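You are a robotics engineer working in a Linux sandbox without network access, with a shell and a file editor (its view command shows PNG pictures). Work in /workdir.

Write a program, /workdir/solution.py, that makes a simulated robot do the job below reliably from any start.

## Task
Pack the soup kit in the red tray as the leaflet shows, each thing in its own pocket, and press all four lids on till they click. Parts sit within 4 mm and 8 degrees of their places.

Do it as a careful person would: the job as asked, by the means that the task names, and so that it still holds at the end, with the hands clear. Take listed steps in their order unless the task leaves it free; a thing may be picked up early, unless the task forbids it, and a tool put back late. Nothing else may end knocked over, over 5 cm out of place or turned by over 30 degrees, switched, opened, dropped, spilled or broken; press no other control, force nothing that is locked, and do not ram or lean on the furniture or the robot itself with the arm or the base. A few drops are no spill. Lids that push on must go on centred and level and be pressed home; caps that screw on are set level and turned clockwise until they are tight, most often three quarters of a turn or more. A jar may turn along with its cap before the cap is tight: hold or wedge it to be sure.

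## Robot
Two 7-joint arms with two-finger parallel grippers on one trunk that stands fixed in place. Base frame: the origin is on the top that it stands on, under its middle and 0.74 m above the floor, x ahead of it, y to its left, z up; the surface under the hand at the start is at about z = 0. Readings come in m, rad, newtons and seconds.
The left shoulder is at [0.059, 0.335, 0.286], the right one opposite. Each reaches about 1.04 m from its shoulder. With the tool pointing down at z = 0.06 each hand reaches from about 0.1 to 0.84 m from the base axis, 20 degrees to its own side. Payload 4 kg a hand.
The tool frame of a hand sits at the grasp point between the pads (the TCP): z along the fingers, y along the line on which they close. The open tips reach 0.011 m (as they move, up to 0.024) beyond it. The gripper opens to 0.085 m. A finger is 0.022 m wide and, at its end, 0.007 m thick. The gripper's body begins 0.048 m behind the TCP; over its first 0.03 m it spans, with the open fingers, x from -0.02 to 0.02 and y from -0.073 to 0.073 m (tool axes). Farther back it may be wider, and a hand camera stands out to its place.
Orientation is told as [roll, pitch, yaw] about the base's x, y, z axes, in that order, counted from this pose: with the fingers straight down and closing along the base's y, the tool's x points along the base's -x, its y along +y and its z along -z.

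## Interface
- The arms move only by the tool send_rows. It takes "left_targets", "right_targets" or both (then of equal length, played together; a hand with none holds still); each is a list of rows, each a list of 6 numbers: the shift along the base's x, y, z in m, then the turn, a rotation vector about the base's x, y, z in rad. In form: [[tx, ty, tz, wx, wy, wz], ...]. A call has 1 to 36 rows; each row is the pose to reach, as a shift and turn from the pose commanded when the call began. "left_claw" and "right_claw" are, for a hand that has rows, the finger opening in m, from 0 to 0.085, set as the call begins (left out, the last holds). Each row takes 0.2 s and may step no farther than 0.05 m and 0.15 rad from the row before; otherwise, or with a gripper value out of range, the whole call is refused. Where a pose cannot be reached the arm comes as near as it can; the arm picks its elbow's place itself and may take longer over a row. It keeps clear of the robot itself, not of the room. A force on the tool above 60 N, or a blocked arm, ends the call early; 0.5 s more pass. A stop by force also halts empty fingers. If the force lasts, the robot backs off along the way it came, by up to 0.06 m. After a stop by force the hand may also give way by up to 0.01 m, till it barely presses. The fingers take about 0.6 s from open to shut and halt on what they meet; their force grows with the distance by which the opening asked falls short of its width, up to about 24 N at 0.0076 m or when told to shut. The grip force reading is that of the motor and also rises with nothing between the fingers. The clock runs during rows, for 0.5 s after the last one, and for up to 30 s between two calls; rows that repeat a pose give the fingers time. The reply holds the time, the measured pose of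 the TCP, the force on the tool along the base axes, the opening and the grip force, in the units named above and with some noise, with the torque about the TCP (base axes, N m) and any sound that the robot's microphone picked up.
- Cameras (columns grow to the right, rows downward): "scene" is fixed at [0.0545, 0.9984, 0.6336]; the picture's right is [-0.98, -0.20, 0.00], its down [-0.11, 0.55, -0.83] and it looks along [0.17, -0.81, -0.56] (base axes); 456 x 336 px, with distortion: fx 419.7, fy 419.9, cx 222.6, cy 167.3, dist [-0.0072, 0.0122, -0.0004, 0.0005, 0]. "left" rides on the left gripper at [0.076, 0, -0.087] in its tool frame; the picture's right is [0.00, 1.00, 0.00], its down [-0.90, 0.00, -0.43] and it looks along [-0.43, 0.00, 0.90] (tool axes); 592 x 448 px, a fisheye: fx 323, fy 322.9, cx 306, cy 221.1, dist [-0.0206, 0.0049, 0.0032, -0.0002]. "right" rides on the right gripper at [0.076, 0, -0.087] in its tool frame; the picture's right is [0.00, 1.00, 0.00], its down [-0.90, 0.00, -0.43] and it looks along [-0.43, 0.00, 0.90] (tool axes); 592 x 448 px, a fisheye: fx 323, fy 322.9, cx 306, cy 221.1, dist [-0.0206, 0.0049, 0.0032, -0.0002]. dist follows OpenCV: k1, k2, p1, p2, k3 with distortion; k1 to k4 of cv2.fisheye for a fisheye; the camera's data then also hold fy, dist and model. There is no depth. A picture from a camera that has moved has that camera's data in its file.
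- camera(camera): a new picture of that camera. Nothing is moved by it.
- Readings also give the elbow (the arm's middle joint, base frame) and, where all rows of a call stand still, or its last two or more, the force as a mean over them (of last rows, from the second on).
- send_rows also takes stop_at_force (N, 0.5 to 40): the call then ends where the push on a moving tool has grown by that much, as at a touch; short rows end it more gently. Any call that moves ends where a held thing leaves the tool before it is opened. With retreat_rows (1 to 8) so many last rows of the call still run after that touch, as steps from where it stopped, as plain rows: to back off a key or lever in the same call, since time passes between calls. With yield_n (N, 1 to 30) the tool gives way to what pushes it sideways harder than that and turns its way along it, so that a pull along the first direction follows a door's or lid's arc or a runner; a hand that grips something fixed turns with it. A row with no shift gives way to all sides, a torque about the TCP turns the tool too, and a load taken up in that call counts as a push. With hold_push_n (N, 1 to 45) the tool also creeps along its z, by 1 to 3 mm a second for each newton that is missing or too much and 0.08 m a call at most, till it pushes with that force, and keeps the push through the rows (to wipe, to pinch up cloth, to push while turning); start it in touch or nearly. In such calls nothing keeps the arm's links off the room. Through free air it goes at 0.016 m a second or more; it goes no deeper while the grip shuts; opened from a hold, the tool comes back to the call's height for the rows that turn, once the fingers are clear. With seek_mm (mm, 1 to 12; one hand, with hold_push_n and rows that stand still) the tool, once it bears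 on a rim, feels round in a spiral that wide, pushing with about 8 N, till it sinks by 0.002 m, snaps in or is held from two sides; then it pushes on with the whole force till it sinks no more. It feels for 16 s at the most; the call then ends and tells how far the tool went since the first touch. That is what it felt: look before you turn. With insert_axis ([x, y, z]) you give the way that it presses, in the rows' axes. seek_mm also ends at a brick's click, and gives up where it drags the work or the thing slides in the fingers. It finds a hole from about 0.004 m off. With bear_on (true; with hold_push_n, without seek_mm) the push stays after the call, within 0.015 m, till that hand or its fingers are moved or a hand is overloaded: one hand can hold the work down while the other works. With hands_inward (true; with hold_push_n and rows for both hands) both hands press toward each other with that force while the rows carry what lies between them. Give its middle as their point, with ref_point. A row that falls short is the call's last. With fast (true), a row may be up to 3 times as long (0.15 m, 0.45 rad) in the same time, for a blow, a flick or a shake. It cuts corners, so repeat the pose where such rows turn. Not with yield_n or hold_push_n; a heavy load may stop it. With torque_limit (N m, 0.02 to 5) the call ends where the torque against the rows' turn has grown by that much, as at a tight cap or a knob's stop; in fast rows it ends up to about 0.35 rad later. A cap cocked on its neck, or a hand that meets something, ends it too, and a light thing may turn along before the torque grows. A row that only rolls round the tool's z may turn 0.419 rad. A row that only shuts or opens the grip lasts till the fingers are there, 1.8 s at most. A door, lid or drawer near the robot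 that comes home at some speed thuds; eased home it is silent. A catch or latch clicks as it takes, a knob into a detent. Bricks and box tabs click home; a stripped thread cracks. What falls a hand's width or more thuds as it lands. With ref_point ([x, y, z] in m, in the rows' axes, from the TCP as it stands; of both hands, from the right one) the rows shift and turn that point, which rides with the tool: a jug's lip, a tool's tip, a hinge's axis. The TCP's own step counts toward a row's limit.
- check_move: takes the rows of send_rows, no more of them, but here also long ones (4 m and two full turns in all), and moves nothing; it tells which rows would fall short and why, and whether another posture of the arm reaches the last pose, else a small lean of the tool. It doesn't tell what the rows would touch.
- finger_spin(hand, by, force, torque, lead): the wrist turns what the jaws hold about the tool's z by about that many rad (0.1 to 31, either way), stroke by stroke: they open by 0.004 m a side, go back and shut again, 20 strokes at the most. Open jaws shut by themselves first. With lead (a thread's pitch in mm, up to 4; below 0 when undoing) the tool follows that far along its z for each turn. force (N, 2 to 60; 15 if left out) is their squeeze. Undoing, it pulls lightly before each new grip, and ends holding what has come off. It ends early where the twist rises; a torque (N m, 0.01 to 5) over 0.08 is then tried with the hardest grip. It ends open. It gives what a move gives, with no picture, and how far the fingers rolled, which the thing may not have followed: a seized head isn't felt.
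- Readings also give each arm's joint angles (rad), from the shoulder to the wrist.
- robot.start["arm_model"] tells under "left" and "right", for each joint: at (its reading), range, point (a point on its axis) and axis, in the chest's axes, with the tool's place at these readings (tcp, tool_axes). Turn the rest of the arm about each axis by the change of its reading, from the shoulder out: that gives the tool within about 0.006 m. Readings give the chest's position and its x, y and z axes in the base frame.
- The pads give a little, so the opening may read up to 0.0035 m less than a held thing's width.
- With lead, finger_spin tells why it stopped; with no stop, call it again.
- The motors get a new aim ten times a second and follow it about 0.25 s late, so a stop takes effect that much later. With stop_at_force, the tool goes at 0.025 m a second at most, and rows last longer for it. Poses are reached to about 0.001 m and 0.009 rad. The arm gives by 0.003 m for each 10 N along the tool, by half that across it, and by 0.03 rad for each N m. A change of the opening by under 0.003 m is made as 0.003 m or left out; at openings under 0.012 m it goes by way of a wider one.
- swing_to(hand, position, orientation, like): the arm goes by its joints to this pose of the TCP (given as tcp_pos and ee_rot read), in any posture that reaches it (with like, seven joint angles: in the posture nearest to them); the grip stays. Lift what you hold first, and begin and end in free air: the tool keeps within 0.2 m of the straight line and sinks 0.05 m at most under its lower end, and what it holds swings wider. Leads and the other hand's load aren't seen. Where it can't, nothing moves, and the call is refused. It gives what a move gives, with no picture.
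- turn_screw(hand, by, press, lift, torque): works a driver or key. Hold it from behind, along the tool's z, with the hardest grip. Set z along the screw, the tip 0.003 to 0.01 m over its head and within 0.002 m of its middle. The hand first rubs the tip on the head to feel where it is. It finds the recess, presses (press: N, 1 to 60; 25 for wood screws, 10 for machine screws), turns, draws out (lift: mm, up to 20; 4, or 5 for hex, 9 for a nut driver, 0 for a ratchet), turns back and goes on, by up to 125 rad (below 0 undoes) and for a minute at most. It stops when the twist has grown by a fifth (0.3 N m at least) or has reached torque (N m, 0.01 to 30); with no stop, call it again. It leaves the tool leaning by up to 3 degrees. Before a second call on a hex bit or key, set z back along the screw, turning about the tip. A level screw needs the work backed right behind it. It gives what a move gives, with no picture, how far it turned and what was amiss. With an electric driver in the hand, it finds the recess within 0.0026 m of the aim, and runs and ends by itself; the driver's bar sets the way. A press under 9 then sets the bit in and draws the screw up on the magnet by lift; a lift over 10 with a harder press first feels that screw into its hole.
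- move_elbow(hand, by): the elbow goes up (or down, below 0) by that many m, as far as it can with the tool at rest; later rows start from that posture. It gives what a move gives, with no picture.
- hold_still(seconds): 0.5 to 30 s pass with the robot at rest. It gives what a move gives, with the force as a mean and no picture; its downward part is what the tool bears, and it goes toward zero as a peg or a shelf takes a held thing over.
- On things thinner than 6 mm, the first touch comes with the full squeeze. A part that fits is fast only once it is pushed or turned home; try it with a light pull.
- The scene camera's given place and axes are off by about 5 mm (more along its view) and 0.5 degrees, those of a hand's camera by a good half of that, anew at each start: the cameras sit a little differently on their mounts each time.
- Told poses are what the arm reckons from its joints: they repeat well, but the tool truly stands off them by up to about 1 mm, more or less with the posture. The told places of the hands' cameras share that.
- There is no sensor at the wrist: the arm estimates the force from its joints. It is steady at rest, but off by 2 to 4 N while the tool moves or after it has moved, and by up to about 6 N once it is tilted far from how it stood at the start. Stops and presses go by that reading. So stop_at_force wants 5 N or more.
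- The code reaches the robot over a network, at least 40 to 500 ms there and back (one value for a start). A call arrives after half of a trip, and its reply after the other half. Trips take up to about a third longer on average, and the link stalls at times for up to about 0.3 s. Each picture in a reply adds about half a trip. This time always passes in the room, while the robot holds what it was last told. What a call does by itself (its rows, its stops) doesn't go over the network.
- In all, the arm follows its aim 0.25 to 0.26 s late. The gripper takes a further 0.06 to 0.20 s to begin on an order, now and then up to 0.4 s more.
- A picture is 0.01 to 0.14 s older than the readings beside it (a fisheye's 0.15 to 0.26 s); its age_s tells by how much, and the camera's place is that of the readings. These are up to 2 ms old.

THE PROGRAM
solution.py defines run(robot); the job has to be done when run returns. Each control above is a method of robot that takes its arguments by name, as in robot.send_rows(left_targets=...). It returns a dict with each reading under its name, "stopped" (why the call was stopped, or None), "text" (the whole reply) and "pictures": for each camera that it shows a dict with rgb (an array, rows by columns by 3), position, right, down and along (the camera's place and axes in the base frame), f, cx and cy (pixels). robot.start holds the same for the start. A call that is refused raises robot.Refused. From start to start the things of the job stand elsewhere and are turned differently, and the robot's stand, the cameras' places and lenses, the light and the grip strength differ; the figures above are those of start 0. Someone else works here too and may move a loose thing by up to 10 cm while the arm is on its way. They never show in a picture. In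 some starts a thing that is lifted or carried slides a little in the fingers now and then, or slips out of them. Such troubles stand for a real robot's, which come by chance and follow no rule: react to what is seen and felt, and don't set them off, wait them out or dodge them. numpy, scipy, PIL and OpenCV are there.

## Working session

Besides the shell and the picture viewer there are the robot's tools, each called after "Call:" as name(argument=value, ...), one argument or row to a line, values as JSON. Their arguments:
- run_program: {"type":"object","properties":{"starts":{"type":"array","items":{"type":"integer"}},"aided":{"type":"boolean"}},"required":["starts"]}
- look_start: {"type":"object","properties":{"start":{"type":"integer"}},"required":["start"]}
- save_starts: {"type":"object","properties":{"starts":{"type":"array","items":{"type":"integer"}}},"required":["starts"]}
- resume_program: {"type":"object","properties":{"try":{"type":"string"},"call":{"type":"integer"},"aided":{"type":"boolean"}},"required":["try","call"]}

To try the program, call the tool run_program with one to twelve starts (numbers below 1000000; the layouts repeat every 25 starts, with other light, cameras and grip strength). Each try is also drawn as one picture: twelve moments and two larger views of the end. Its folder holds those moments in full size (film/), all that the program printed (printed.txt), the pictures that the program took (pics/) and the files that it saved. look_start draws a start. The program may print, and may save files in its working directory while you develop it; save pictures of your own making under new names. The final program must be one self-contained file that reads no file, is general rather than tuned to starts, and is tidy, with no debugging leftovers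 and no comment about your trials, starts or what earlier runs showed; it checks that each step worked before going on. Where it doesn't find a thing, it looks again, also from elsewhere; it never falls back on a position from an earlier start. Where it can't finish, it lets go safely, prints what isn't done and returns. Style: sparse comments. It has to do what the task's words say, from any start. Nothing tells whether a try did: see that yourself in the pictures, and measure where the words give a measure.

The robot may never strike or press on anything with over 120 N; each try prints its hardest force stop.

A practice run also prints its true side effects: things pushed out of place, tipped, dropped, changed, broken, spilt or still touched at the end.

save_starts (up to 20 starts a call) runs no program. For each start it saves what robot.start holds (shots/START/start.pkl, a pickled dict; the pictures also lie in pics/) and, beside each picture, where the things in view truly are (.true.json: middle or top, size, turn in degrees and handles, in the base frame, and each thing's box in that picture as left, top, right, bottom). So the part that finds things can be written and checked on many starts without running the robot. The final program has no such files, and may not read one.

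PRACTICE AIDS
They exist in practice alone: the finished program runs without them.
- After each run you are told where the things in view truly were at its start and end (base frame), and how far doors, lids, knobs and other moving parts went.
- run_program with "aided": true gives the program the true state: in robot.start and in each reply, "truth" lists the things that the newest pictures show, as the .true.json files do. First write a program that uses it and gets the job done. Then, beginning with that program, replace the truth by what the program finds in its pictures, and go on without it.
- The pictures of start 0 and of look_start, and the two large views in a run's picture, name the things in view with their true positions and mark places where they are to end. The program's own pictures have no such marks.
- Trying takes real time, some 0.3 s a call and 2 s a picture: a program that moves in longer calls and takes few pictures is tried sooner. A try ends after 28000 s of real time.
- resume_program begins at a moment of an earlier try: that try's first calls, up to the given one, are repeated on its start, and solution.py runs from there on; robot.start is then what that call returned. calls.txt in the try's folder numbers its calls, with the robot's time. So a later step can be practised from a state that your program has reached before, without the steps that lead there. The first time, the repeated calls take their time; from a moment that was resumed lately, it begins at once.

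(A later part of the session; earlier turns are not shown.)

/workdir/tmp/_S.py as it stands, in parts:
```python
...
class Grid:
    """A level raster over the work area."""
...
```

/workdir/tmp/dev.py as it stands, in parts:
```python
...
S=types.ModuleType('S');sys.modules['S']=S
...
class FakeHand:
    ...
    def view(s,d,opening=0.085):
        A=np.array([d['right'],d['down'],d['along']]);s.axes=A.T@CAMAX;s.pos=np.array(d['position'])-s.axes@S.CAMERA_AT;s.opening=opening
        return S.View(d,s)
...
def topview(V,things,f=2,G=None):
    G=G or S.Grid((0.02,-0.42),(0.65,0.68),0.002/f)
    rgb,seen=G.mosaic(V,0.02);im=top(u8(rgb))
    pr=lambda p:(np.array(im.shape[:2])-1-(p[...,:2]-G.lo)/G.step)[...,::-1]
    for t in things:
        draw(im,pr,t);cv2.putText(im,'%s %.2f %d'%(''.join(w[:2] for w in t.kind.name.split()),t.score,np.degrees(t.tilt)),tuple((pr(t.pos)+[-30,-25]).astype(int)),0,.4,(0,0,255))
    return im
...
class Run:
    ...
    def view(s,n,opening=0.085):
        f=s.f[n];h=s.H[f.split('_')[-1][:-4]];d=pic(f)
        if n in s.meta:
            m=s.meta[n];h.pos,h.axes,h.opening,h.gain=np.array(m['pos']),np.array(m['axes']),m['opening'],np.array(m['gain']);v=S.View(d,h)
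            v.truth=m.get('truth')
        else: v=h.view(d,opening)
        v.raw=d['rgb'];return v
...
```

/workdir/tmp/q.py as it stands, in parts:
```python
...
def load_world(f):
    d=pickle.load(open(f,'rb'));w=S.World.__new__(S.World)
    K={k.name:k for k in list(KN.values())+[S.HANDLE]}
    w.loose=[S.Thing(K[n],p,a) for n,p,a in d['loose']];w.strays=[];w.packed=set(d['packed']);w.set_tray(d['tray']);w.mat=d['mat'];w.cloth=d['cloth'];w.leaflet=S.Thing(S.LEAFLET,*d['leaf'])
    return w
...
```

```bash
cd /workdir; cat tmp/dbg.py; cat tmp/r6.py; cat tmp/redo.py; cat tmp/dev.py; cat tmp/q.py; cat tmp/ed.py; cat tmp/du.py
```

```text
# ---- dev logging
import time as _time, traceback as _tb, pickle as _pk
_L = open("log.txt", "w")
_S = {"t": 0, "n": 0, "truth": {}, "depth": 0}
np.set_printoptions(precision=1, suppress=True, linewidth=200)
def _log(*a):
    print("%4d %6.1f" % (_S["n"], _S["t"]), " " * _S["depth"], *a, file=_L, flush=True)
def _fmt(x):
    if isinstance(x, Thing): return "<%s %s tilt %.0f yaw %.0f s%.2f>" % (x.kind.name, x.pos * 1000, np.degrees(x.tilt), np.degrees(heading(x.axes)), x.score)
    if isinstance(x, Grasp): return "<%s off %s pitch %.0f>" % (x.hand.name, x.offset * 1000, np.degrees(slant(x.axes)))
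    if isinstance(x, Hand): return x.name
    if isinstance(x, View): return "view"
    if isinstance(x, np.ndarray) and x.shape == (3, 3): return "ax(yaw %.0f slant %.0f)" % (np.degrees(heading(x @ DOWN_TOOL)), np.degrees(slant(x)))
    if isinstance(x, np.ndarray): return str(x * 1000) if x.size < 8 else "arr"
    if isinstance(x, (list, tuple)): return "[" + ", ".join(map(_fmt, x[:4])) + ("..." if len(x) > 4 else "") + "]"
    if isinstance(x, float): return "%.4f" % x
    return str(x)
def _wrap(owner, name, after=None):
    f = owner[name] if isinstance(owner, dict) else getattr(owner, name)
    def g(*a, **k):
        args = a if isinstance(owner, dict) else a[1:]
        if not after: _log(name, *map(_fmt, args))
        _S["depth"] += 1; c = _time.process_time()
        try: r = f(*a, **k)
        finally: _S["depth"] -= 1
        if after: _log(name, after(r, *a), "cpu %.1f" % (_time.process_time() - c) if _time.process_time() - c > 2 else "")
        return r
    owner.__setitem__(name, g) if isinstance(owner, dict) else setattr(owner, name, g)
def _state(h): return "at %s %s F %s open %.1f/%.1fN" % (h.pos * 1000, _fmt(h.axes), h.force, h.opening * 1000, h.pinch)
for _n in "survey transfer pick set_aside put_in press_on let_go inspect inspect_all recover use turn_over".split():
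    _wrap(Packer, _n)
for _n in "plan bring".split():
    _wrap(Packer, _n, lambda r, *a: _fmt(r))
_wrap(Packer, "locate", lambda r, s, t, *a: _fmt(t) + _true(t))
_wrap(Packer, "track_tray", lambda r, s, *a: "%.1f %.1f %.2f" % (s.world.tray[0] * 1000, s.world.tray[1] * 1000, np.degrees(s.world.tray[2])))
_wrap(Hand, "lower", lambda r, s, p, *a: "%s to %s %s" % (r, p * 1000, _state(s)))
_wrap(Hand, "grip", lambda r, s, o: "%.1f -> %s" % (o * 1000, _state(s)))
_wrap(Hand, "settle", lambda r, s, p, *a: "err %s" % ((s.pos - p) * 1000))
_route0 = plan_route
def plan_route(world, hand, pos, axes, load):
    r = _route0(world, hand, pos, axes, load)
    pts = np.vstack([fingers(float(hand.opening))[::4], load])
    c = [pose_cost(world, hand, *p, pts) for a, b in zip(r, r[1:-1]) for p in zip(*hand.way(a, b, 0.04, 0.3))]
    if max(c[:-1], default=0) > 8: _log("ROUTE cost", np.round(c, 1), _state(hand), "to", pos * 1000, _fmt(axes))
    return r
_fit0 = fit
def fit(thing, views, *a, **k):
    r = _fit0(thing, views, *a, **k)
    import sys
    who = sys._getframe(1).f_code.co_name
    if who not in ("judge", "find_mat"): _log("fit in", who, _fmt(r), "moved", (r.pos - thing.pos) * 1000, "colour %.2f" % colour_miss(r, views), _true(r))
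    return r
def _true(t):
    T = [(length(np.array(p) - t.pos), n, p) for n, p in _S["truth"].values()]
    if not T: return ""
    d, n, p = min(T)
    return " | true %s %s" % (n, (np.array(p) - t.pos) * 1000) if d < 0.03 else ""
_detect0 = World.detect
def _detect(self, *a):
    r = _detect0(self, *a)
    if a[1] is not AREA:
        if r: _log("  strays", *map(_fmt, r))
        return r
    _log("  found", len(self.loose + r), "of", len(a[2]) + 1, " ".join("%s(%d,%d,%d)%s%.2f" % ("".join(w[:2] for w in t.kind.name.split()), *t.pos * 1000, "t%d " % np.degrees(t.tilt) if t.tilt > .05 else "", t.score) for t in self.loose + r))
    import pickle
    pickle.dump(dict(tray=self.tray, mat=self.mat, cloth=self.cloth, packed=self.packed, leaf=(self.leaflet.pos, self.leaflet.axes), loose=[(t.kind.name, t.pos, t.axes) for t in self.loose + r]), open("world%d.pkl" % _S["n"], "wb"))
    return r
World.detect = _detect
class _Robot:
    def __init__(s, r): s.r = r; s.start = r.start; s.Refused = r.Refused
    def __getattr__(s, name):
        def call(**k):
            _S["n"] += 1
            try: rep = getattr(s.r, name)(**k)
            except s.Refused as e:
                _log("REFUSED", name, e); raise
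            _S["t"] = rep.get("t", _S["t"])
            if rep.get("truth") and name == "camera":
                _S["all"] = [{k: o.get(k) for k in ("name", "centre", "yaw", "tilt")} for o in rep["truth"]]
                _S["truth"] = {i: (o["name"], o.get("centre")) for i, o in enumerate(rep["truth"]) if isinstance(o, dict) and (o.get("centre"))}
            g = _P[0].held if _P else None
            if g and rep.get("truth") and name == "send_rows":
                n_ = g.hand.name; ax = Rotation.from_euler("xyz", rep[n_ + "_ee_rot"]).as_matrix() @ DOWN_TOOL
                c = np.array(rep[n_ + "_tcp_pos"]) + ax @ g.offset
                o = min(rep["truth"], key=lambda o: length(np.array(o["centre"]) - c)); d = (np.array(o["centre"]) - c) @ ax * 1000
                if length(d) < 20 and length(d - _S.get("slide", 0 * d)) > 2: _log("SLIDE", o["name"], d, "tilt", o["tilt"]); _S["slide"] = d
            if not g: _S.pop("slide", None)
            if rep.get("stopped") and "as much as was asked" not in rep["stopped"]: _log("STOPPED", rep["stopped"])
            if rep.get("heard"): _log("HEARD", rep["heard"])
            extra = [l for l in rep["text"].splitlines() if l.strip() and not l.startswith(("t:", "left_", "right_", "chest")) and "joints allow" not in l]
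            if extra and name not in ("camera", "move_elbow"): print(_S["n"], name, extra, file=_X, flush=True)
            return rep
        return call
_X = open("texts.txt", "w")
import json as _json
_V = open("views.jsonl", "w")
_look0 = Hand.look
def _look(h):
    v = _look0(h)
    print(_json.dumps(dict(n=_S["n"], hand=h.name, pos=h.pos.tolist(), axes=h.axes.tolist(), opening=float(h.opening), gain=h.gain.tolist(), mount=h.mount.tolist(), truth=_S.get("all"),
          held=_P[0].held and [_P[0].held.kind.name, _P[0].held.offset.tolist(), _P[0].held.axes.tolist()])), file=_V, flush=True)
    g = _P[0].held
    if g and _S["truth"]:
        c = h.pos + h.axes @ g.offset
        d, n, p = min((length(np.array(p) - c), n, p) for n, p in _S["truth"].values())
        if d < 0.02: _log("held", n, "true offset in tool", (np.array(p) - c) @ h.axes * 1000, "open %.1f" % (h.opening * 1000))
    return v
Hand.look = _look
_P = []
_init0 = Packer.__init__
def _init(s, r):
    _init0(s, r); _P.append(s)
    if "_resume" in globals(): _resume(s)
Packer.__init__ = _init
_print0 = print
_run0 = run
def run(robot):
    globals()["print"] = lambda *a, **k: _print0(*a, **k) if "file" in k else (_print0(_S["n"], *a), _log("PRINT", *a))
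    try: _run0(_Robot(robot))
    except Exception:
        _log(_tb.format_exc()); _print0(_tb.format_exc()[-600:])
    _print0("calls", _S["n"], "t", _S["t"], "cpu %.0f" % _time.process_time())
_aim0=Packer.aim
_D={"done":set(),"rng":None}
def _aim(self,index):
    if _D["rng"] is None: _D["rng"]=np.random.default_rng(int(abs(self.world.tray[0]*1e7))%100000)
    rng=_D["rng"]
    if index not in _D["done"] and index in _DROP:
        _D["done"].add(index);h=self.hand;w=self.world
        for _ in range(50):
            f=rng.uniform(0.45,1.0)
            p=h.pos+(w.seats[index].pos-h.pos)*[f,f,0]+np.r_[rng.normal(0,.025,2),0]
            if w.to_fixtures(p[None])[0]>0.07 and h.slack(p,h.axes)>0.1 and w.in_tray(p)>-0.03: break
        d=unit(p-h.pos)
        self.travel(p-0.03*d,h.axes)
        h.send(np.c_[np.outer([.015,.03,.045,.06],d),np.zeros((4,3))],claw=h.opening+0.012)
        _log("DROP",self.held.kind.name,"at",p*1000,"tray",(p-[*w.tray[:2],0])*1000)
        self.held=None
        raise Trouble("dropped on purpose")
    return _aim0(self,index)
Packer.aim=_aim
_DROP=range(6)
LIMIT=16
_missing0=Packer.missing
_transfer0=Packer.transfer
def _transfer(self,index):
    if index>max(_DROP): _log("PRINT all placed"); print("all placed"); raise SystemExit
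    _transfer0(self,index)
Packer.transfer=_transfer
# re-run the survey of a run offline: python3 redo.py run [call of the world]
from q import *
import re,time
def resurvey(run,n=None):
    R=Run(run);ws=sorted(int(re.findall(r'world(\d+)',f)[0]) for f in glob.glob(run+'/world*.pkl'));n=n or ws[0]
    old=load_world(run+'/world%d.pkl'%n)
    st=max(int(l.split()[0]) for l in open(run+'/log.txt') if re.match(r'\s*\d+\s+\S+\s+survey',l) and int(l.split()[0])<n)
    V=[R.view(k) for k in R.meta if st<=k<=n]
    w=S.World(V,old.tray,old.packed);w.loose=w.find_handle(V,S.AREA)
    w.loose+=w.detect(V,S.AREA,[S.POCKETS[i][0] for i in range(18) if i not in old.packed])
    return old,w,V
if __name__=='__main__':
  for a in sys.argv[1:]:
    run,_,n=a.partition(':');t0=time.time()
    old,w,V=resurvey('/workdir/runs/'+run,int(n) if n else None)
    ch=[]
    for t in w.loose:
        o=min(old.of(t.kind),key=lambda o:S.length(o.pos-t.pos),default=None)
        if o is None or S.length(o.pos-t.pos)>0.003 or abs(o.tilt-t.tilt)>0.15: ch.append((t.kind.name,(t.pos*1000).round().tolist(),round(np.degrees(t.tilt)),round(t.score,2)))
    print(a,len(old.loose),len(w.loose),'min',{k.name:round(float(min(t.score for t in w.of(k))),2) for k in (S.WHITE_POT,S.YELLOW_POT,S.BLUE_POT,S.TOFU,S.DUMPLING) if w.of(k)},'changed',ch,'%.0fs'%(time.time()-t0),flush=True)
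import sys,glob,types,numpy as np,cv2
sys.path.insert(0,'/workdir/tmp')
from data import pics,sheet
from tab import things as truth
def source(): return ''.join(open(f).read()+'\n\n' for f in sorted(glob.glob('/workdir/src/[a-y]_*.py'))).rstrip()+'\n'
S=types.ModuleType('S');sys.modules['S']=S
open('/workdir/tmp/_S.py','w').write(source())
exec(compile(source(),'/workdir/tmp/_S.py','exec'),S.__dict__)
CAMAX=np.array([[0,1,0],[-0.9028,0,-0.43],[-0.43,0,0.9028]])
class FakeHand:
    def __init__(s,n): s.name=n;s.mount=np.zeros(7);s.gain=np.ones(3);s.opening=0.085
    def view(s,d,opening=0.085):
        A=np.array([d['right'],d['down'],d['along']]);s.axes=A.T@CAMAX;s.pos=np.array(d['position'])-s.axes@S.CAMERA_AT;s.opening=opening
        return S.View(d,s)
RUNS={int(r.split('start')[1]):r for r in glob.glob('/workdir/runs/00[78]_start*')}
def survey(s):
    H={n:FakeHand(n) for n in ('left','right')}
    V=[H[c].view(d) for n,c,d in pics(RUNS[s]) if n]
    t0=S.find_tray(V)
    T=[]
    for n,idx in (('right',(2,3,4,5,6)),('left',(10,11,12,13))):
        T.append(S.fit_tray([V[i] for i in idx],t0,True))
    for v in V: v.mount(v.hand.mount)
    return V,H,t0,T
def u8(a): return np.clip(a,0,255).astype('u1')
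def top(a): return np.ascontiguousarray(a[::-1,::-1])
RUNS2={int(r.split('start')[1]):r for r in glob.glob('/workdir/runs/015_start*')}
def views(run):
    H={n:FakeHand(n) for n in ('left','right')}
    return [H[c].view(d) for n,c,d in pics(run) if n],H
KN={'black soup ball':'BLACK_BALL','white fish ball':'WHITE_BALL','small lime':'LIME','braised quail egg':'EGG','fried tofu piece':'TOFU','dumpling':'DUMPLING','white seasoning pot':'WHITE_POT','yellow seasoning pot':'YELLOW_POT','blue seasoning pot':'BLUE_POT','pot lid':'POT_LID'}
KN={k:getattr(S,v) for k,v in KN.items()}
np.set_printoptions(precision=2,suppress=True,linewidth=200)
def survey2(s):
    V,H=views(RUNS2[s]);t0=S.find_tray(V[:7])
    T=[S.fit_tray([V[i] for i in idx],t0,True) for idx in (range(7,15),range(15,23))]
    for v in V: v.mount(v.hand.mount)
    return V,H,t0,T
def anysurvey(s): return survey2(s) if s in RUNS2 else survey(s)
def draw(im,proj,th,col=(255,255,0),eye=None):
    p,t,w=S.outline(th.kind,th.pos[None],th.axes[None],th.pos+S.UP*5 if eye is None else eye)
    for u in proj(p[0][w[0]>0]): cv2.circle(im,tuple(np.round(u).astype(int)),0,col,-1)
def topview(V,things,f=2,G=None):
    G=G or S.Grid((0.02,-0.42),(0.65,0.68),0.002/f)
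    rgb,seen=G.mosaic(V,0.02);im=top(u8(rgb))
    pr=lambda p:(np.array(im.shape[:2])-1-(p[...,:2]-G.lo)/G.step)[...,::-1]
    for t in things:
        draw(im,pr,t);cv2.putText(im,'%s %.2f %d'%(''.join(w[:2] for w in t.kind.name.split()),t.score,np.degrees(t.tilt)),tuple((pr(t.pos)+[-30,-25]).astype(int)),0,.4,(0,0,255))
    return im
import json,os,pickle
def shots(run):
    """call number -> picture file"""
    f=sorted((p for p in glob.glob(run+'/pics/*.png') if not os.path.basename(p).startswith('000')),key=lambda p:int(os.path.basename(p).split('_')[0]))
    calls=[int(l.split()[0]) for l in open(run+'/calls.txt') if l.split()[-1]=='camera']
    return dict(zip(calls[-len(f):],f))
def pic(f):
    d=json.load(open(f[:-4]+'.json'));d['rgb']=cv2.imread(f)[:,:,::-1].copy();return d
class Run:
    def __init__(s,run):
        s.run=run if '/' in str(run) else glob.glob('/workdir/runs/%03d_*'%int(run))[0]
        s.f=shots(s.run);s.H={n:FakeHand(n) for n in ('left','right')};s.meta={}
        if os.path.exists(s.run+'/views.jsonl'):
            s.meta={m['n']:m for m in map(json.loads,open(s.run+'/views.jsonl'))}
            s.f=dict(zip(s.meta,list(s.f.values())[-len(s.meta):]))
            for m in s.meta.values(): s.H[m['hand']].mount=np.array(m['mount'])
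            if not s.H['right'].mount.any():
                V=[s.view(n) for n in list(s.meta)[:16]];S.fit_tray(V[8:16],S.find_tray(V[:8]),True)
        else:
            c=list(s.f);V=[s.view(n) for n in c[:27]];t0=S.find_tray(V[:7])
            for a in (V[7:15],V[15:23]): s.tray=S.fit_tray(a,t0,True)
    def view(s,n,opening=0.085):
        f=s.f[n];h=s.H[f.split('_')[-1][:-4]];d=pic(f)
        if n in s.meta:
            m=s.meta[n];h.pos,h.axes,h.opening,h.gain=np.array(m['pos']),np.array(m['axes']),m['opening'],np.array(m['gain']);v=S.View(d,h)
            v.truth=m.get('truth')
        else: v=h.view(d,opening)
        v.raw=d['rgb'];return v
def crop(v,pos,r=50,z=4,things=()):
    c=np.round(v.project(np.array(pos))).astype(int)
    im=np.pad(v.raw,((200,200),(200,200),(0,0)))[c[1]+200-r:c[1]+200+r,c[0]+200-r:c[0]+200+r]
    im=np.ascontiguousarray(cv2.resize(im,None,fx=z,fy=z,interpolation=cv2.INTER_CUBIC))
    for t in things: draw(im,lambda p:(v.project(p)-c+r+0.5)*z-0.5,t,eye=v.pos)
    return im
from dev import *
import pickle
def load_world(f):
    d=pickle.load(open(f,'rb'));w=S.World.__new__(S.World)
    K={k.name:k for k in list(KN.values())+[S.HANDLE]}
    w.loose=[S.Thing(K[n],p,a) for n,p,a in d['loose']];w.strays=[];w.packed=set(d['packed']);w.set_tray(d['tray']);w.mat=d['mat'];w.cloth=d['cloth'];w.leaflet=S.Thing(S.LEAFLET,*d['leaf'])
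    return w
class H(S.Hand):
    def __init__(s,n,pos=None,axes=None,opening=0.04):
        s.name=n;s.side=1 if n=='left' else -1;s.shoulder=S.SHOULDER*[1,s.side,1]
        s.pos,s.axes=S.PARKED[n] if pos is None else (np.array(pos),np.array(axes));s.opening=opening
if __name__=='__main__':
    w=load_world('/workdir/runs/045_start9/world84.pkl');R=Run('/workdir/runs/045_start9');m=R.meta[115]
    h=H('left',m['pos'],m['axes'],m['opening'])
    print(w.leaflet.pos,w.leaflet.axes)
    egg=w.of(S.EGG)[0]
    pose=S.plan_look(w,h,egg.pos,S.unit(S.UP+1.15*S.ring(6)[0]),h.axes,S.NOTHING)
    route=S.plan_route(w,h,*pose,S.NOTHING)
    a=(h.pos,h.axes)
    for b in route:
        print('stop',b[0],'slant',np.degrees(S.slant(b[1])),'z',b[1][:,2])
        for p,ax in zip(*h.way(a,b,0.035)):
            body=p+S.BODY@ax.T
            print('   ',p,ax[:,2],'room %.3f'%w.to_fixtures(body).min(),'cost %.1f'%S.pose_cost(w,h,p,ax,S.fingers(0.035)),h.posture(p,ax))
        a=b
def sub(f,a,b,n=1):
    f='/workdir/'+f
    s=open(f).read(); assert s.count(a)>=1,(f,a); open(f,'w').write(s.replace(a,b) if n==0 else s.replace(a,b,n))
A,B,C,D,E,F=('src/%s.py'%n for n in 'a_base b_hand c_things d_world e_plan f_job'.split());G='tmp/dbg.py'
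from q import *
import re
def cases(name,runs,lying=None):
    out=[]
    for run in runs:
        L=open(run+'/log.txt').read().splitlines();R=None
        worlds=sorted(int(re.findall(r'world(\d+)',f)[0]) for f in glob.glob(run+'/world*.pkl'))
        last=0
        for l in L:
            m=re.match(r'\s*(\d+)\s+\S+\s+(\w+)',l)
            if not m: continue
            n=int(m[1])
            if m[2]=='use': last=n
            g=re.search(r'locate <%s \[([^\]]*)\] tilt (\d+) yaw (-?\d+)'%name,l)
            if g and (lying is None or (int(g[2])>45)==lying):
                R=R or Run(run)
                w=load_world(run+'/world%d.pkl'%max(k for k in worlds if k<=n))
                out.append(dict(run=run[-12:],n=n,w=w,pos=np.array(g[1].split(),float)/1000,tilt=int(g[2]),yaw=int(g[3]),views=[R.view(k) for k in R.meta if last<k<=n]))
    return out
RUNS=sorted(glob.glob('/workdir/runs/04[469]_*'))
RUNS=[r for r in RUNS if os.path.exists(r+'/log.txt') and glob.glob(r+'/world*.pkl')]
if __name__=='__main__':
    ims=[]
    for c in cases('dumpling',RUNS,True):
        if '121' in c['run'] and c['n']>1200: continue
        w=c['w'];w.loose=[];k=S.DUMPLING
        def posed(axes): return S.Thing(k,np.r_[c['pos'][:2],w.rest(k,c['pos'],axes)],axes)
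        H=[S.fit(posed(S.yawed(a)@S.pitched(1.54)),c['views'],(3,3,0,0,0,15),rest=w.rest) for a in np.arange(8)*np.pi/4]
        H.sort(key=lambda t:-t.score+0.6*S.colour_miss(t,c['views']))
        other=[t for t in H if t.axes[:,2]@H[0].axes[:,2]<0.7][0]
        U=[S.fit(posed(a),c['views'],(3,3,0,0,0,0),rest=w.rest) for a in (np.eye(3),S.pitched(np.pi))]
        f=lambda t:'%.2f/%s'%(t.score,np.round(S.colour_miss(t,c['views'],np.array),2))
        print(c['run'],c['n'],len(c['views']),'side',f(H[0]),'| other',f(other),'| up',f(U[0]),'down',f(U[1]),'| ident tilt %.0f'%np.degrees(w.identify(k,c['pos'],c['views']).tilt))
        ims.append(np.hstack([crop(v,H[0].pos,r=42,z=2,things=H[:1]) for v in (c['views']*5)[:5]]))
    cv2.imwrite('o.png',np.vstack(ims[1::2][:7])[:,:,::-1])
```

```bash
cd /workdir; for s in 126 134 129 131; do echo == $s; ls runs/052_start$s | head -30; grep -E "PRINT|DROP|STOPPED|SLIDE" runs/052_start$s/log.txt | cut -c1-220 | head -50; done
```

```text
== 126
calls.txt
film
film.png
log.txt
pics
printed.txt
solution.py
texts.txt
views.jsonl
world1023.pkl
world1089.pkl
world1155.pkl
world1221.pkl
world171.pkl
world298.pkl
world364.pkl
world430.pkl
world496.pkl
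world562.pkl
world628.pkl
world694.pkl
world759.pkl
world825.pkl
world87.pkl
world891.pkl
world957.pkl
 106  234.7    DROP white pot at [374.2 243.4  95.2] tray [-8.3 71.7 95.2]
 106  234.7  PRINT Trouble: dropped on purpose
 233  519.9    DROP yellow pot at [326.5 139.6  94.6] tray [-55.9 -31.7  94.6]
 233  519.9  PRINT Trouble: dropped on purpose
 298  656.5  PRINT Trouble: no yellow pot is in sight
 364  806.5  PRINT Trouble: no yellow pot is in sight
 430  958.3  PRINT Trouble: no yellow pot is in sight
 496 1110.4  PRINT Trouble: no yellow pot is in sight
 562 1264.8  PRINT Trouble: no yellow pot is in sight
 628 1412.2  PRINT Trouble: no yellow pot is in sight
 694 1564.3  PRINT Trouble: no yellow pot is in sight
 759 1710.8  PRINT Trouble: no yellow pot is in sight
 825 1857.5  PRINT Trouble: no yellow pot is in sight
 891 2005.5  PRINT Trouble: no yellow pot is in sight
 957 2153.2  PRINT Trouble: no yellow pot is in sight
1023 2299.6  PRINT Trouble: no yellow pot is in sight
1089 2445.4  PRINT Trouble: no yellow pot is in sight
1155 2591.9  PRINT Trouble: no yellow pot is in sight
1221 2738.6  PRINT Trouble: no yellow pot is in sight
1224 2758.2  PRINT Not done: yellow pot, blue pot, pot lid, pot lid, pot lid, white ball, white ball, white ball, black ball, black ball, black ball, tofu, tofu, dumpling, dumpling, lime, egg, tray lid
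== 134
calls.txt
film
film.png
log.txt
pics
printed.txt
solution.py
texts.txt
views.jsonl
world1050.pkl
world1115.pkl
world1181.pkl
world1247.pkl
world196.pkl
world325.pkl
world391.pkl
world456.pkl
world522.pkl
world588.pkl
world654.pkl
world720.pkl
world786.pkl
world852.pkl
world87.pkl
world918.pkl
world984.pkl
 109  231.8    SLIDE white seasoning pot [ 2.1 -0.6 -1.1] tilt 0
 130  272.4    DROP white pot at [365.1 244.1  95.9] tray [-17.2  72.4  95.9]
 130  272.4  PRINT Trouble: dropped on purpose
 258  549.4    DROP yellow pot at [307.6 153.3  94.9] tray [-74.5 -18.4  94.9]
 258  549.4  PRINT Trouble: dropped on purpose
 325  685.8  PRINT Trouble: no yellow pot is in sight
 391  836.5  PRINT Trouble: no yellow pot is in sight
 456  988.8  PRINT Trouble: no yellow pot is in sight
 522 1141.1  PRINT Trouble: no yellow pot is in sight
 588 1298.5  PRINT Trouble: no yellow pot is in sight
 654 1455.0  PRINT Trouble: no yellow pot is in sight
 720 1600.4  PRINT Trouble: no yellow pot is in sight
 786 1755.4  PRINT Trouble: no yellow pot is in sight
 852 1900.9  PRINT Trouble: no yellow pot is in sight
 918 2053.3  PRINT Trouble: no yellow pot is in sight
 984 2202.4  PRINT Trouble: no yellow pot is in sight
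1050 2354.4  PRINT Trouble: no yellow pot is in sight
1115 2508.8  PRINT Trouble: no yellow pot is in sight
1181 2655.1  PRINT Trouble: no yellow pot is in sight
1247 2812.3  PRINT Trouble: no yellow pot is in sight
1250 2835.5  PRINT Not done: yellow pot, blue pot, pot lid, pot lid, pot lid, white ball, white ball, white ball, black ball, black ball, black ball, tofu, tofu, dumpling, dumpling, lime, egg, tray lid
== 129
calls.txt
film
film.png
log.txt
pics
printed.txt
solution.py
texts.txt
views.jsonl
world1057.pkl
world1145.pkl
world1225.pkl
world1311.pkl
world1377.pkl
world1466.pkl
world1556.pkl
world1636.pkl
world1725.pkl
world182.pkl
world273.pkl
world409.pkl
world586.pkl
world728.pkl
world812.pkl
world87.pkl
world937.pkl
 117  269.2    DROP white pot at [412.9 260.2  94.7] tray [31.7 88.6 94.7]
 117  269.2  PRINT Trouble: dropped on purpose
 202  487.9    STOPPED stopped in row 5 (left hand): the held thing left the tool; the commanded pose is now the measured one
 202  487.9  PRINT Trouble: stopped in row 5 (left hand): the held thing left the tool; the commanded pose is now the measured one
 342  832.4    DROP yellow pot at [384.3 141.6  95.2] tray [  3.8 -30.1  95.2]
 342  832.4  PRINT Trouble: dropped on purpose
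 429 1043.5    SLIDE yellow seasoning pot [0.6 0.9 1.7] tilt 18
 520 1224.6    DROP blue pot at [410.8  87.8  94.9] tray [ 30.2 -83.   94.9]
 520 1224.6  PRINT Trouble: dropped on purpose
 614 1451.1     SLIDE blue seasoning pot [ 1.6 -0.7 -1.1] tilt 4
 661 1531.1  PRINT Trouble: the pot lid has moved
 747 1733.5    DROP pot lid at [287.8 256.   85.9] tray [-92.6  85.4  85.9]
 747 1733.5  PRINT Trouble: dropped on purpose
 872 2010.5    DROP pot lid at [355.7  79.6  86.2] tray [-24.1 -91.3  86.2]
 872 2010.5  PRINT Trouble: dropped on purpose
 971 2244.8     SLIDE yellow seasoning pot [ 0.4 -0.2 16.5] tilt 1
 985 2266.4     SLIDE yellow seasoning pot [ 0.9  0.  14. ] tilt 2
 986 2267.8    SLIDE yellow seasoning pot [ 1.3 -0.4 11.9] tilt 0
 990 2276.2  PRINT Trouble: no pot lid is in sight
1078 2479.2  PRINT Trouble: the pot lid is not where it was
1158 2680.6  PRINT Trouble: the pot lid is not where it was
1244 2883.4  PRINT Trouble: the pot lid is not where it was
1311 3032.7  PRINT Trouble: no pot lid is in sight
1399 3246.5  PRINT Trouble: the arm falls short of its aim
1489 3468.3  PRINT Trouble: the pot lid is not where it was
1569 3671.3  PRINT Trouble: the pot lid is not where it was
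1658 3877.3  PRINT Trouble: the arm falls short of its aim
1738 4075.3  PRINT Trouble: the pot lid is not where it was
1742 4086.0  PRINT Not done: pot lid, white ball, white ball, white ball, black ball, black ball, black ball, tofu, tofu, dumpling, dumpling, lime, egg, tray lid
== 131
calls.txt
film
film.png
log.txt
pics
printed.txt
solution.py
texts.txt
views.jsonl
world1044.pkl
world1110.pkl
world1176.pkl
world1242.pkl
world1308.pkl
world1374.pkl
world1440.pkl
world1505.pkl
world1571.pkl
world1637.pkl
world209.pkl
world367.pkl
world496.pkl
world624.pkl
world803.pkl
world87.pkl
world894.pkl
 142  274.3    DROP white pot at [390.1 266.9  94.3] tray [ 8.4 94.5 94.3]
 142  274.3  PRINT Trouble: dropped on purpose
 244  514.2     SLIDE white seasoning pot [-1.8  0.2 -1. ] tilt 5
 300  621.3    DROP yellow pot at [380.7 192.5  95.1] tray [-1.1 20.  95.1]
 300  621.3  PRINT Trouble: dropped on purpose
 430  878.9    DROP blue pot at [397.7 167.1  94.4] tray [16.3 -5.  94.4]
 430  878.9  PRINT Trouble: dropped on purpose
 559 1129.7    DROP pot lid at [350.1 177.9  86. ] tray [-31.2   5.9  86. ]
 559 1129.7  PRINT Trouble: dropped on purpose
 683 1382.1     SLIDE white seasoning pot [-0.4  0.6 16.2] tilt 3
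 691 1391.9     SLIDE white seasoning pot [-1.5 -0.1 12.8] tilt 0
 721 1442.2      SLIDE pot lid [ 0.2 -0.1 -2. ] tilt 3
 736 1472.6  PRINT Trouble: something is in the way at the pot lid
 828 1653.7    DROP pot lid at [408.4 144.1  85.5] tray [ 26.5 -28.9  85.5]
 828 1653.7  PRINT Trouble: dropped on purpose
 978 1935.3    DROP pot lid at [365.2  65.   86.5] tray [ -15.8 -107.5   86.5]
 978 1935.3  PRINT Trouble: dropped on purpose
1044 2059.2  PRINT Trouble: no pot lid is in sight
1110 2191.9  PRINT Trouble: no pot lid is in sight
1176 2324.2  PRINT Trouble: no pot lid is in sight
1242 2456.1  PRINT Trouble: no pot lid is in sight
1308 2588.5  PRINT Trouble: no pot lid is in sight
1374 2722.4  PRINT Trouble: no pot lid is in sight
1440 2855.9  PRINT Trouble: no pot lid is in sight
1505 2988.8  PRINT Trouble: no pot lid is in sight
1571 3122.1  PRINT Trouble: the pot lid is out of reach
1637 3258.4  PRINT Trouble: no pot lid is in sight
1640 3275.2  PRINT Not done: pot lid, white ball, white ball, white ball, black ball, black ball, black ball, tofu, tofu, dumpling, dumpling, lime, egg, tray lid
```

```bash
cd /workdir; for s in 129 131; do echo == $s; awk '$1>=870' runs/052_start$s/log.txt | grep -E "found|locate|PRINT|DROP|plan " | cut -c1-330 | head -30; done; cd tmp; cat > a.py <<'E'
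from q import *
ims=[]
for s,n in ((126,298),(134,325),(129,937),(131,1044)):
    run='/workdir/runs/052_start%d'%s;R=Run(run);w=load_world(run+'/world%d.pkl'%n)
    V=[R.view(k) for k in R.meta if n-66<=k<=n]
    G=S.Grid(w.tray[:2]-[0.2,0.2],w.tray[:2]+[0.2,0.2],0.0008)
    ims.append(topview(V,w.loose,G=G))
    for k in R.meta:
        if n-66<=k<=n:
            T=R.meta[k]['truth']
    seen={}
    for k in R.meta:
        if n-66<=k<=n:
            for o in R.meta[k]['truth'] or []:
                if 'pot' in o['name']: seen[(o['name'],tuple(np.round(np.array(o['centre'])*200)))]=o
    print(s,w.tray);[print('   ',o) for o in seen.values()]
cv2.imwrite('o.png',np.vstack([np.hstack(ims[:2]),np.hstack(ims[2:])])[:,:,::-1])
E
python3 a.py
```

```text
== 129
 872 2010.5    DROP pot lid at [355.7  79.6  86.2] tray [-24.1 -91.3  86.2]
 872 2010.5  PRINT Trouble: dropped on purpose
 937 2150.2     found 14 of 15 trli(418,-83,31)0.57 eg(486,485,21)0.81 li(366,533,13)0.75 blba(137,263,13)0.73 blba(244,221,23)0.72 blba(148,336,13)0.69 to(389,331,22)0.67 du(463,414,24)0.66 du(475,360,24)0.65 to(523,420,15)t23 0.61 whba(308,479,23)0.82 whba(311,407,23)0.81 whba(310,333,23)0.81 poli(162,-256,4)0.47
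 937 2150.2   plan [<left off [-3.   0.  19.4] pitch 0>, [[ 163.1 -253.9   23.9], ax(yaw -105 slant 0)], True] 
 944 2182.7   locate <pot lid [ 162.1 -258.2    4.5] tilt 0 yaw 0 s0.40> 
 944 2182.7   plan [<left off [-3.   0.  19.4] pitch 0>, [[ 162.9 -255.3   23.9], ax(yaw -105 slant 0)], True] 
 990 2276.2  PRINT Trouble: no pot lid is in sight
1057 2420.0     found 14 of 14 trli(419,-82,31)0.61 eg(487,485,21)0.82 li(366,534,13)0.77 blba(244,221,23)0.73 blba(149,336,13)0.70 blba(138,262,13)0.69 to(389,331,22)0.68 du(475,360,24)0.65 du(463,413,24)0.63 to(523,420,15)t23 0.59 whba(308,479,23)0.83 whba(311,407,23)0.81 whba(310,333,23)0.81 poli(494,54,29)t49 0.38
1057 2420.0   plan [<left off [ 3.   0.  19.4] pitch 45>, [[498.6  54.9  48.2], ax(yaw 11 slant 5)], False] 
1078 2479.2  PRINT Trouble: the pot lid is not where it was
1145 2637.5     found 14 of 14 trli(418,-83,31)0.57 eg(486,485,21)0.81 li(366,533,13)0.77 blba(244,221,23)0.72 blba(149,336,13)0.70 to(389,330,22)0.69 blba(138,262,13)0.68 du(475,360,24)0.66 du(463,413,24)0.65 to(523,420,15)t23 0.60 whba(308,479,23)0.82 whba(311,407,23)0.82 whba(310,333,23)0.81 poli(495,44,40)t45 0.42
1145 2637.5   plan [<left off [ 0.   0.  19.4] pitch 34>, [[499.6  44.4  59.5], ax(yaw 1 slant 12)], False] 
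1158 2680.6  PRINT Trouble: the pot lid is not where it was
1225 2826.7     found 14 of 14 trli(419,-83,31)0.57 eg(486,485,21)0.83 li(366,534,13)0.77 blba(244,221,23)0.70 blba(148,336,13)0.70 blba(138,262,13)0.68 to(389,330,22)0.68 du(475,360,24)0.67 du(463,414,24)0.64 to(523,420,15)t23 0.61 whba(308,479,23)0.82 whba(310,333,23)0.80 whba(311,407,23)0.80 poli(496,52,30)t48 0.43
1225 2826.7   plan [<left off [ 3.   0.  19.4] pitch 45>, [[501.1  52.2  49.5], ax(yaw 1 slant 4)], False] 
1244 2883.4  PRINT Trouble: the pot lid is not where it was
1311 3032.7     found 13 of 14 trli(418,-82,31)0.60 eg(486,485,21)0.81 li(366,534,13)0.78 blba(244,221,23)0.73 blba(149,335,13)0.71 du(475,361,24)0.69 blba(138,262,13)0.69 to(389,331,22)0.68 du(463,413,24)0.63 to(523,420,15)t24 0.59 whba(308,479,23)0.83 whba(310,333,23)0.82 whba(311,407,23)0.82
1311 3032.7  PRINT Trouble: no pot lid is in sight
1377 3185.7     found 14 of 14 trli(418,-83,31)0.57 eg(486,485,21)0.81 li(366,533,13)0.76 blba(138,262,13)0.72 blba(244,221,23)0.72 blba(149,335,13)0.70 to(389,330,22)0.67 du(463,413,24)0.66 du(475,360,24)0.65 to(522,420,16)t23 0.59 whba(308,478,23)0.82 whba(310,333,23)0.81 whba(310,406,23)0.81 poli(496,45,41)t46 0.36
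1377 3185.7   plan [<left off [ 0.   0.  19.4] pitch 34>, [[500.7  46.   60.2], ax(yaw 3 slant 13)], False] 
1399 3246.5  PRINT Trouble: the arm falls short of its aim
1466 3404.7     found 14 of 14 trli(418,-82,31)0.60 eg(486,485,21)0.83 li(366,534,13)0.77 blba(244,221,23)0.73 blba(149,336,13)0.70 blba(138,262,13)0.69 to(389,331,22)0.69 du(475,360,24)0.65 du(463,413,24)0.64 to(523,419,15)t23 0.60 whba(308,479,23)0.83 whba(311,407,23)0.82 whba(310,333,23)0.82 poli(494,52,30)t48 0.36
1466 3404.7   plan [<left off [ 3.   0.  19.4] pitch 45>, [[498.7  52.8  49.2], ax(yaw 9 slant 3)], False] 
1489 3468.3  PRINT Trouble: the pot lid is not where it was
1556 3628.9     found 14 of 14 trli(418,-82,31)0.57 eg(486,485,21)0.81 li(366,534,13)0.77 blba(244,221,23)0.72 to(389,330,22)0.70 blba(148,336,13)0.70 blba(138,262,13)0.68 du(475,360,24)0.64 du(463,413,24)0.64 to(522,420,16)t24 0.59 whba(308,479,23)0.82 whba(310,333,23)0.81 whba(310,407,23)0.81 poli(496,43,40)t45 0.40
1556 3628.9   plan [<left off [ 0.   0.  19.4] pitch 34>, [[500.1  43.8  59.2], ax(yaw 0 slant 12)], False] 
1569 3671.3  PRINT Trouble: the pot lid is not where it was
1636 3817.9     found 14 of 14 trli(419,-82,31)0.59 eg(487,485,21)0.82 li(366,534,13)0.77 blba(244,221,23)0.71 blba(148,335,13)0.70 blba(138,262,13)0.69 to(390,330,22)0.68 du(475,360,24)0.68 du(463,413,24)0.64 to(523,420,15)t23 0.60 whba(308,479,23)0.82 whba(310,333,23)0.80 whba(311,407,23)0.80 poli(495,53,32)t48 0.45
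1636 3817.9   plan [<left off [ 3.   0.  19.4] pitch 45>, [[499.4  54.1  51.3], ax(yaw 1 slant 4)], False] 
1658 3877.3  PRINT Trouble: the arm falls short of its aim
== 131
 894 1777.1     found 15 of 15 trli(369,-61,31)0.60 li(373,540,13)0.83 eg(560,527,11)0.80 blba(229,482,23)0.72 blba(251,386,23)0.71 blba(151,345,13)0.71 du(418,396,24)0.71 to(390,331,22)0.70 du(472,330,24)0.70 to(417,486,22)0.70 whba(310,334,23)0.84 whba(309,479,23)0.84 whba(312,407,23)0.83 poli(207,-146,14)0.62 poli(394,132,33)
 894 1777.1   plan [<right off [ 0.   0.  19.4] pitch 12>, [[387.9 132.   51.3], ax(yaw -176 slant 20)], False] 
 907 1807.0   locate <pot lid [394.3 132.4  33.3] tilt 32 yaw 0 s0.32> | true pot lid [ 0.7 -0.4  0.7] 
 907 1807.0   plan [<right off [ 0.   0.  19.4] pitch 12>, [[387.7 132.4  51.6], ax(yaw 180 slant 20)], False] 
 922 1838.4   plan [<right off [ 0.   0.  19.4] pitch 0>, [[240.  150.   35.7], ax(yaw 180 slant 0)], True] 
 926 1842.5   locate <pot lid [240.9 150.8  14.5] tilt 0 yaw 0 s0.68> | true pot lid [ 1.1 -0.8  0.5] 
 926 1842.5   plan [<right off [ 0.   0.  19.4] pitch 0>, [[240.9 150.8  33.9], ax(yaw 180 slant 0)], True] 
 949 1881.5   plan [<left off [ 0.   0.  19.4] pitch 0>, [[ 207.2 -146.9   33.9], ax(yaw -90 slant 0)], True] 
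 963 1907.7   locate <pot lid [ 207.2 -146.6   14.5] tilt 0 yaw 0 s0.63> 
 963 1907.7   plan [<left off [ 0.   0.  19.4] pitch 0>, [[ 207.2 -146.6   33.9], ax(yaw 180 slant 0)], True] 
 978 1935.3    DROP pot lid at [365.2  65.   86.5] tray [ -15.8 -107.5   86.5]
 978 1935.3  PRINT Trouble: dropped on purpose
1044 2059.2     found 13 of 14 trli(369,-60,31)0.55 eg(559,527,11)0.80 li(374,540,13)0.79 to(416,486,22)0.72 du(418,397,24)0.72 blba(251,386,23)0.72 du(472,330,24)0.72 to(390,331,22)0.70 blba(229,482,23)0.70 blba(152,345,13)0.68 whba(310,334,23)0.83 whba(312,407,23)0.83 whba(310,479,23)0.83
1044 2059.2  PRINT Trouble: no pot lid is in sight
1110 2191.9     found 13 of 14 trli(369,-61,31)0.59 li(374,540,13)0.83 eg(560,527,11)0.80 blba(251,386,23)0.72 du(418,396,24)0.71 blba(229,482,23)0.71 blba(151,345,13)0.71 to(390,332,22)0.70 to(417,486,22)0.69 du(472,330,24)0.69 whba(310,479,23)0.83 whba(311,407,23)0.83 whba(310,334,23)0.82
1110 2191.9  PRINT Trouble: no pot lid is in sight
1176 2324.2     found 13 of 14 trli(369,-61,31)0.56 li(373,540,13)0.81 eg(560,527,11)0.80 to(416,487,22)0.73 blba(251,386,23)0.72 du(418,396,24)0.71 blba(229,482,23)0.71 du(472,330,24)0.71 to(390,331,22)0.71 blba(152,345,13)0.70 whba(309,479,23)0.83 whba(312,407,23)0.83 whba(310,334,23)0.83
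1176 2324.2  PRINT Trouble: no pot lid is in sight
1242 2456.1     found 13 of 14 trli(369,-61,31)0.57 li(374,540,13)0.81 eg(560,527,11)0.80 du(418,396,24)0.72 blba(251,386,23)0.72 to(417,487,22)0.71 to(390,331,22)0.71 blba(229,482,23)0.70 du(472,330,24)0.70 blba(152,345,13)0.70 whba(310,479,23)0.83 whba(310,334,23)0.83 whba(311,407,23)0.82
1242 2456.1  PRINT Trouble: no pot lid is in sight
1308 2588.5     found 13 of 14 trli(369,-61,31)0.59 li(374,540,13)0.82 eg(560,528,11)0.80 blba(229,482,23)0.72 blba(151,345,13)0.72 blba(251,386,23)0.72 du(472,330,24)0.72 to(417,486,22)0.71 to(389,332,22)0.70 du(418,396,24)0.70 whba(309,479,23)0.83 whba(311,407,23)0.83 whba(310,334,23)0.82
1308 2588.5  PRINT Trouble: no pot lid is in sight
1374 2722.4     found 13 of 14 trli(369,-60,31)0.55 eg(560,527,11)0.80 li(374,540,13)0.80 du(418,396,24)0.72 blba(251,386,23)0.71 to(390,331,22)0.71 du(472,330,24)0.71 to(417,486,22)0.71 blba(229,482,23)0.70 blba(152,345,13)0.69 whba(311,407,23)0.83 whba(310,334,23)0.83 whba(310,479,23)0.83
1374 2722.4  PRINT Trouble: no pot lid is in sight
1440 2855.9     found 13 of 14 trli(369,-61,31)0.60 li(374,540,13)0.83 eg(560,527,11)0.80 du(418,396,24)0.72 blba(251,386,23)0.71 blba(152,345,13)0.71 blba(229,482,23)0.71 to(417,486,22)0.71 to(389,332,22)0.70 du(472,330,24)0.70 whba(310,479,23)0.83 whba(312,407,23)0.83 whba(310,334,23)0.82
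1440 2855.9  PRINT Trouble: no pot lid is in sight
1505 2988.8     found 13 of 14 trli(369,-61,31)0.56 li(374,540,13)0.80 eg(560,527,11)0.80 to(416,487,22)0.72 blba(251,386,23)0.71 blba(229,482,23)0.71 to(390,331,22)0.71 du(472,330,24)0.71 du(418,396,24)0.70 blba(152,345,13)0.69 whba(309,479,23)0.83 whba(311,407,23)0.83 whba(310,334,23)0.83
1505 2988.8  PRINT Trouble: no pot lid is in sight
1571 3122.1     found 14 of 14 trli(369,-61,31)0.58 li(374,540,13)0.82 eg(560,527,11)0.80 blba(251,386,23)0.72 du(472,330,24)0.71 to(390,331,22)0.70 to(416,487,22)0.70 du(418,396,24)0.70 blba(151,345,13)0.70 blba(229,482,23)0.70 whba(310,334,23)0.83 whba(309,479,23)0.83 whba(311,407,23)0.82 poli(319,261,13)t17 0.26
1571 3122.1  PRINT Trouble: the pot lid is out of reach
126 [0.38 0.17 0.  ]
    {'name': 'white seasoning pot', 'centre': [0.43, 0.246, 0.026], 'yaw': -127.0, 'tilt': 0}
    {'name': 'yellow seasoning pot', 'centre': [0.298, 0.134, 0.065], 'yaw': 81.0, 'tilt': 0}
    {'name': 'blue seasoning pot', 'centre': [0.15, 0.383, 0.013], 'yaw': -151.0, 'tilt': 0}
    {'name': 'pot lid', 'centre': [0.252, -0.064, 0.015], 'yaw': 73.0, 'tilt': 0}
134 [0.38 0.17 0.  ]
    {'name': 'white seasoning pot', 'centre': [0.43, 0.246, 0.026], 'yaw': -41.0, 'tilt': 0}
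    {'name': 'yellow seasoning pot', 'centre': [0.332, 0.153, 0.039], 'yaw': 109.0, 'tilt': 87}
    {'name': 'blue seasoning pot', 'centre': [0.183, 0.264, 0.02], 'yaw': -49.0, 'tilt': 32}
    {'name': 'pot lid', 'centre': [0.216, -0.019, 0.015], 'yaw': 178.0, 'tilt': 0}
    {'name': 'pot lid', 'centre': [0.218, -0.09, 0.015], 'yaw': -74.0, 'tilt': 0}
129 [0.38 0.17 0.  ]
    {'name': 'white seasoning pot', 'centre': [0.428, 0.246, 0.026], 'yaw': 170.0, 'tilt': 0}
    {'name': 'yellow seasoning pot', 'centre': [0.429, 0.187, 0.026], 'yaw': -164.0, 'tilt': 0}
    {'name': 'blue seasoning pot', 'centre': [0.428, 0.129, 0.026], 'yaw': -36.0, 'tilt': 0}
    {'name': 'pot lid', 'centre': [0.428, 0.246, 0.037], 'yaw': -66.0, 'tilt': 0}
131 [0.38 0.17 0.  ]
    {'name': 'white seasoning pot', 'centre': [0.431, 0.247, 0.026], 'yaw': 49.0, 'tilt': 0}
    {'name': 'yellow seasoning pot', 'centre': [0.429, 0.189, 0.026], 'yaw': 94.0, 'tilt': 0}
    {'name': 'blue seasoning pot', 'centre': [0.43, 0.13, 0.026], 'yaw': -91.0, 'tilt': 0}
    {'name': 'pot lid', 'centre': [0.429, 0.189, 0.037], 'yaw': 131.0, 'tilt': 0}Traceback (most recent call last):
  File "/workdir/tmp/a.py", line 17, in <module>
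    cv2.imwrite('o.png',np.vstack([np.hstack(ims[:2]),np.hstack(ims[2:])])[:,:,::-1])
                                   ~~~~~~~~~^^^^^^^^^
    return _nx.concatenate(arrs, 1, dtype=dtype, casting=casting)
           ~~~~~~~~~~~~~~~^^^^^^^^^^^^^^^^^^^^^^^^^^^^^^^^^^^^^^^
ValueError: all the input array dimensions except for the concatenation axis must match exactly, but along dimension 0, the array at index 0 has size 500 and the array at index 1 has size 501
```

View /workdir/tmp/o.png

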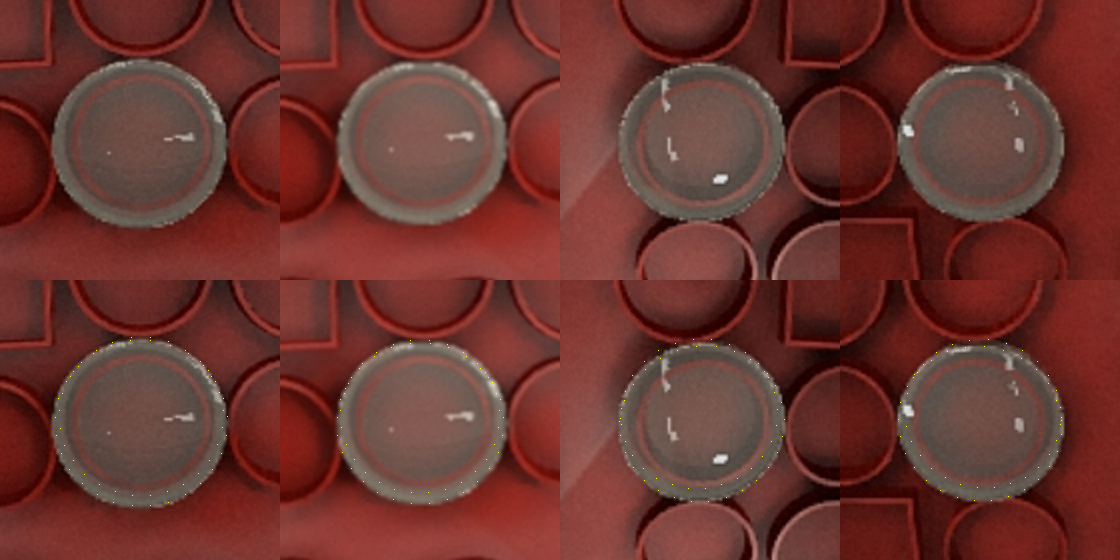

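```bash
cd /workdir/tmp; sed -i 's/ims.append(topview(V,w.loose,G=G))/ims.append(topview(V,w.loose,G=G)[:500,:500])/' a.py; python3 a.py >/dev/null
```

```text
(no output)
```

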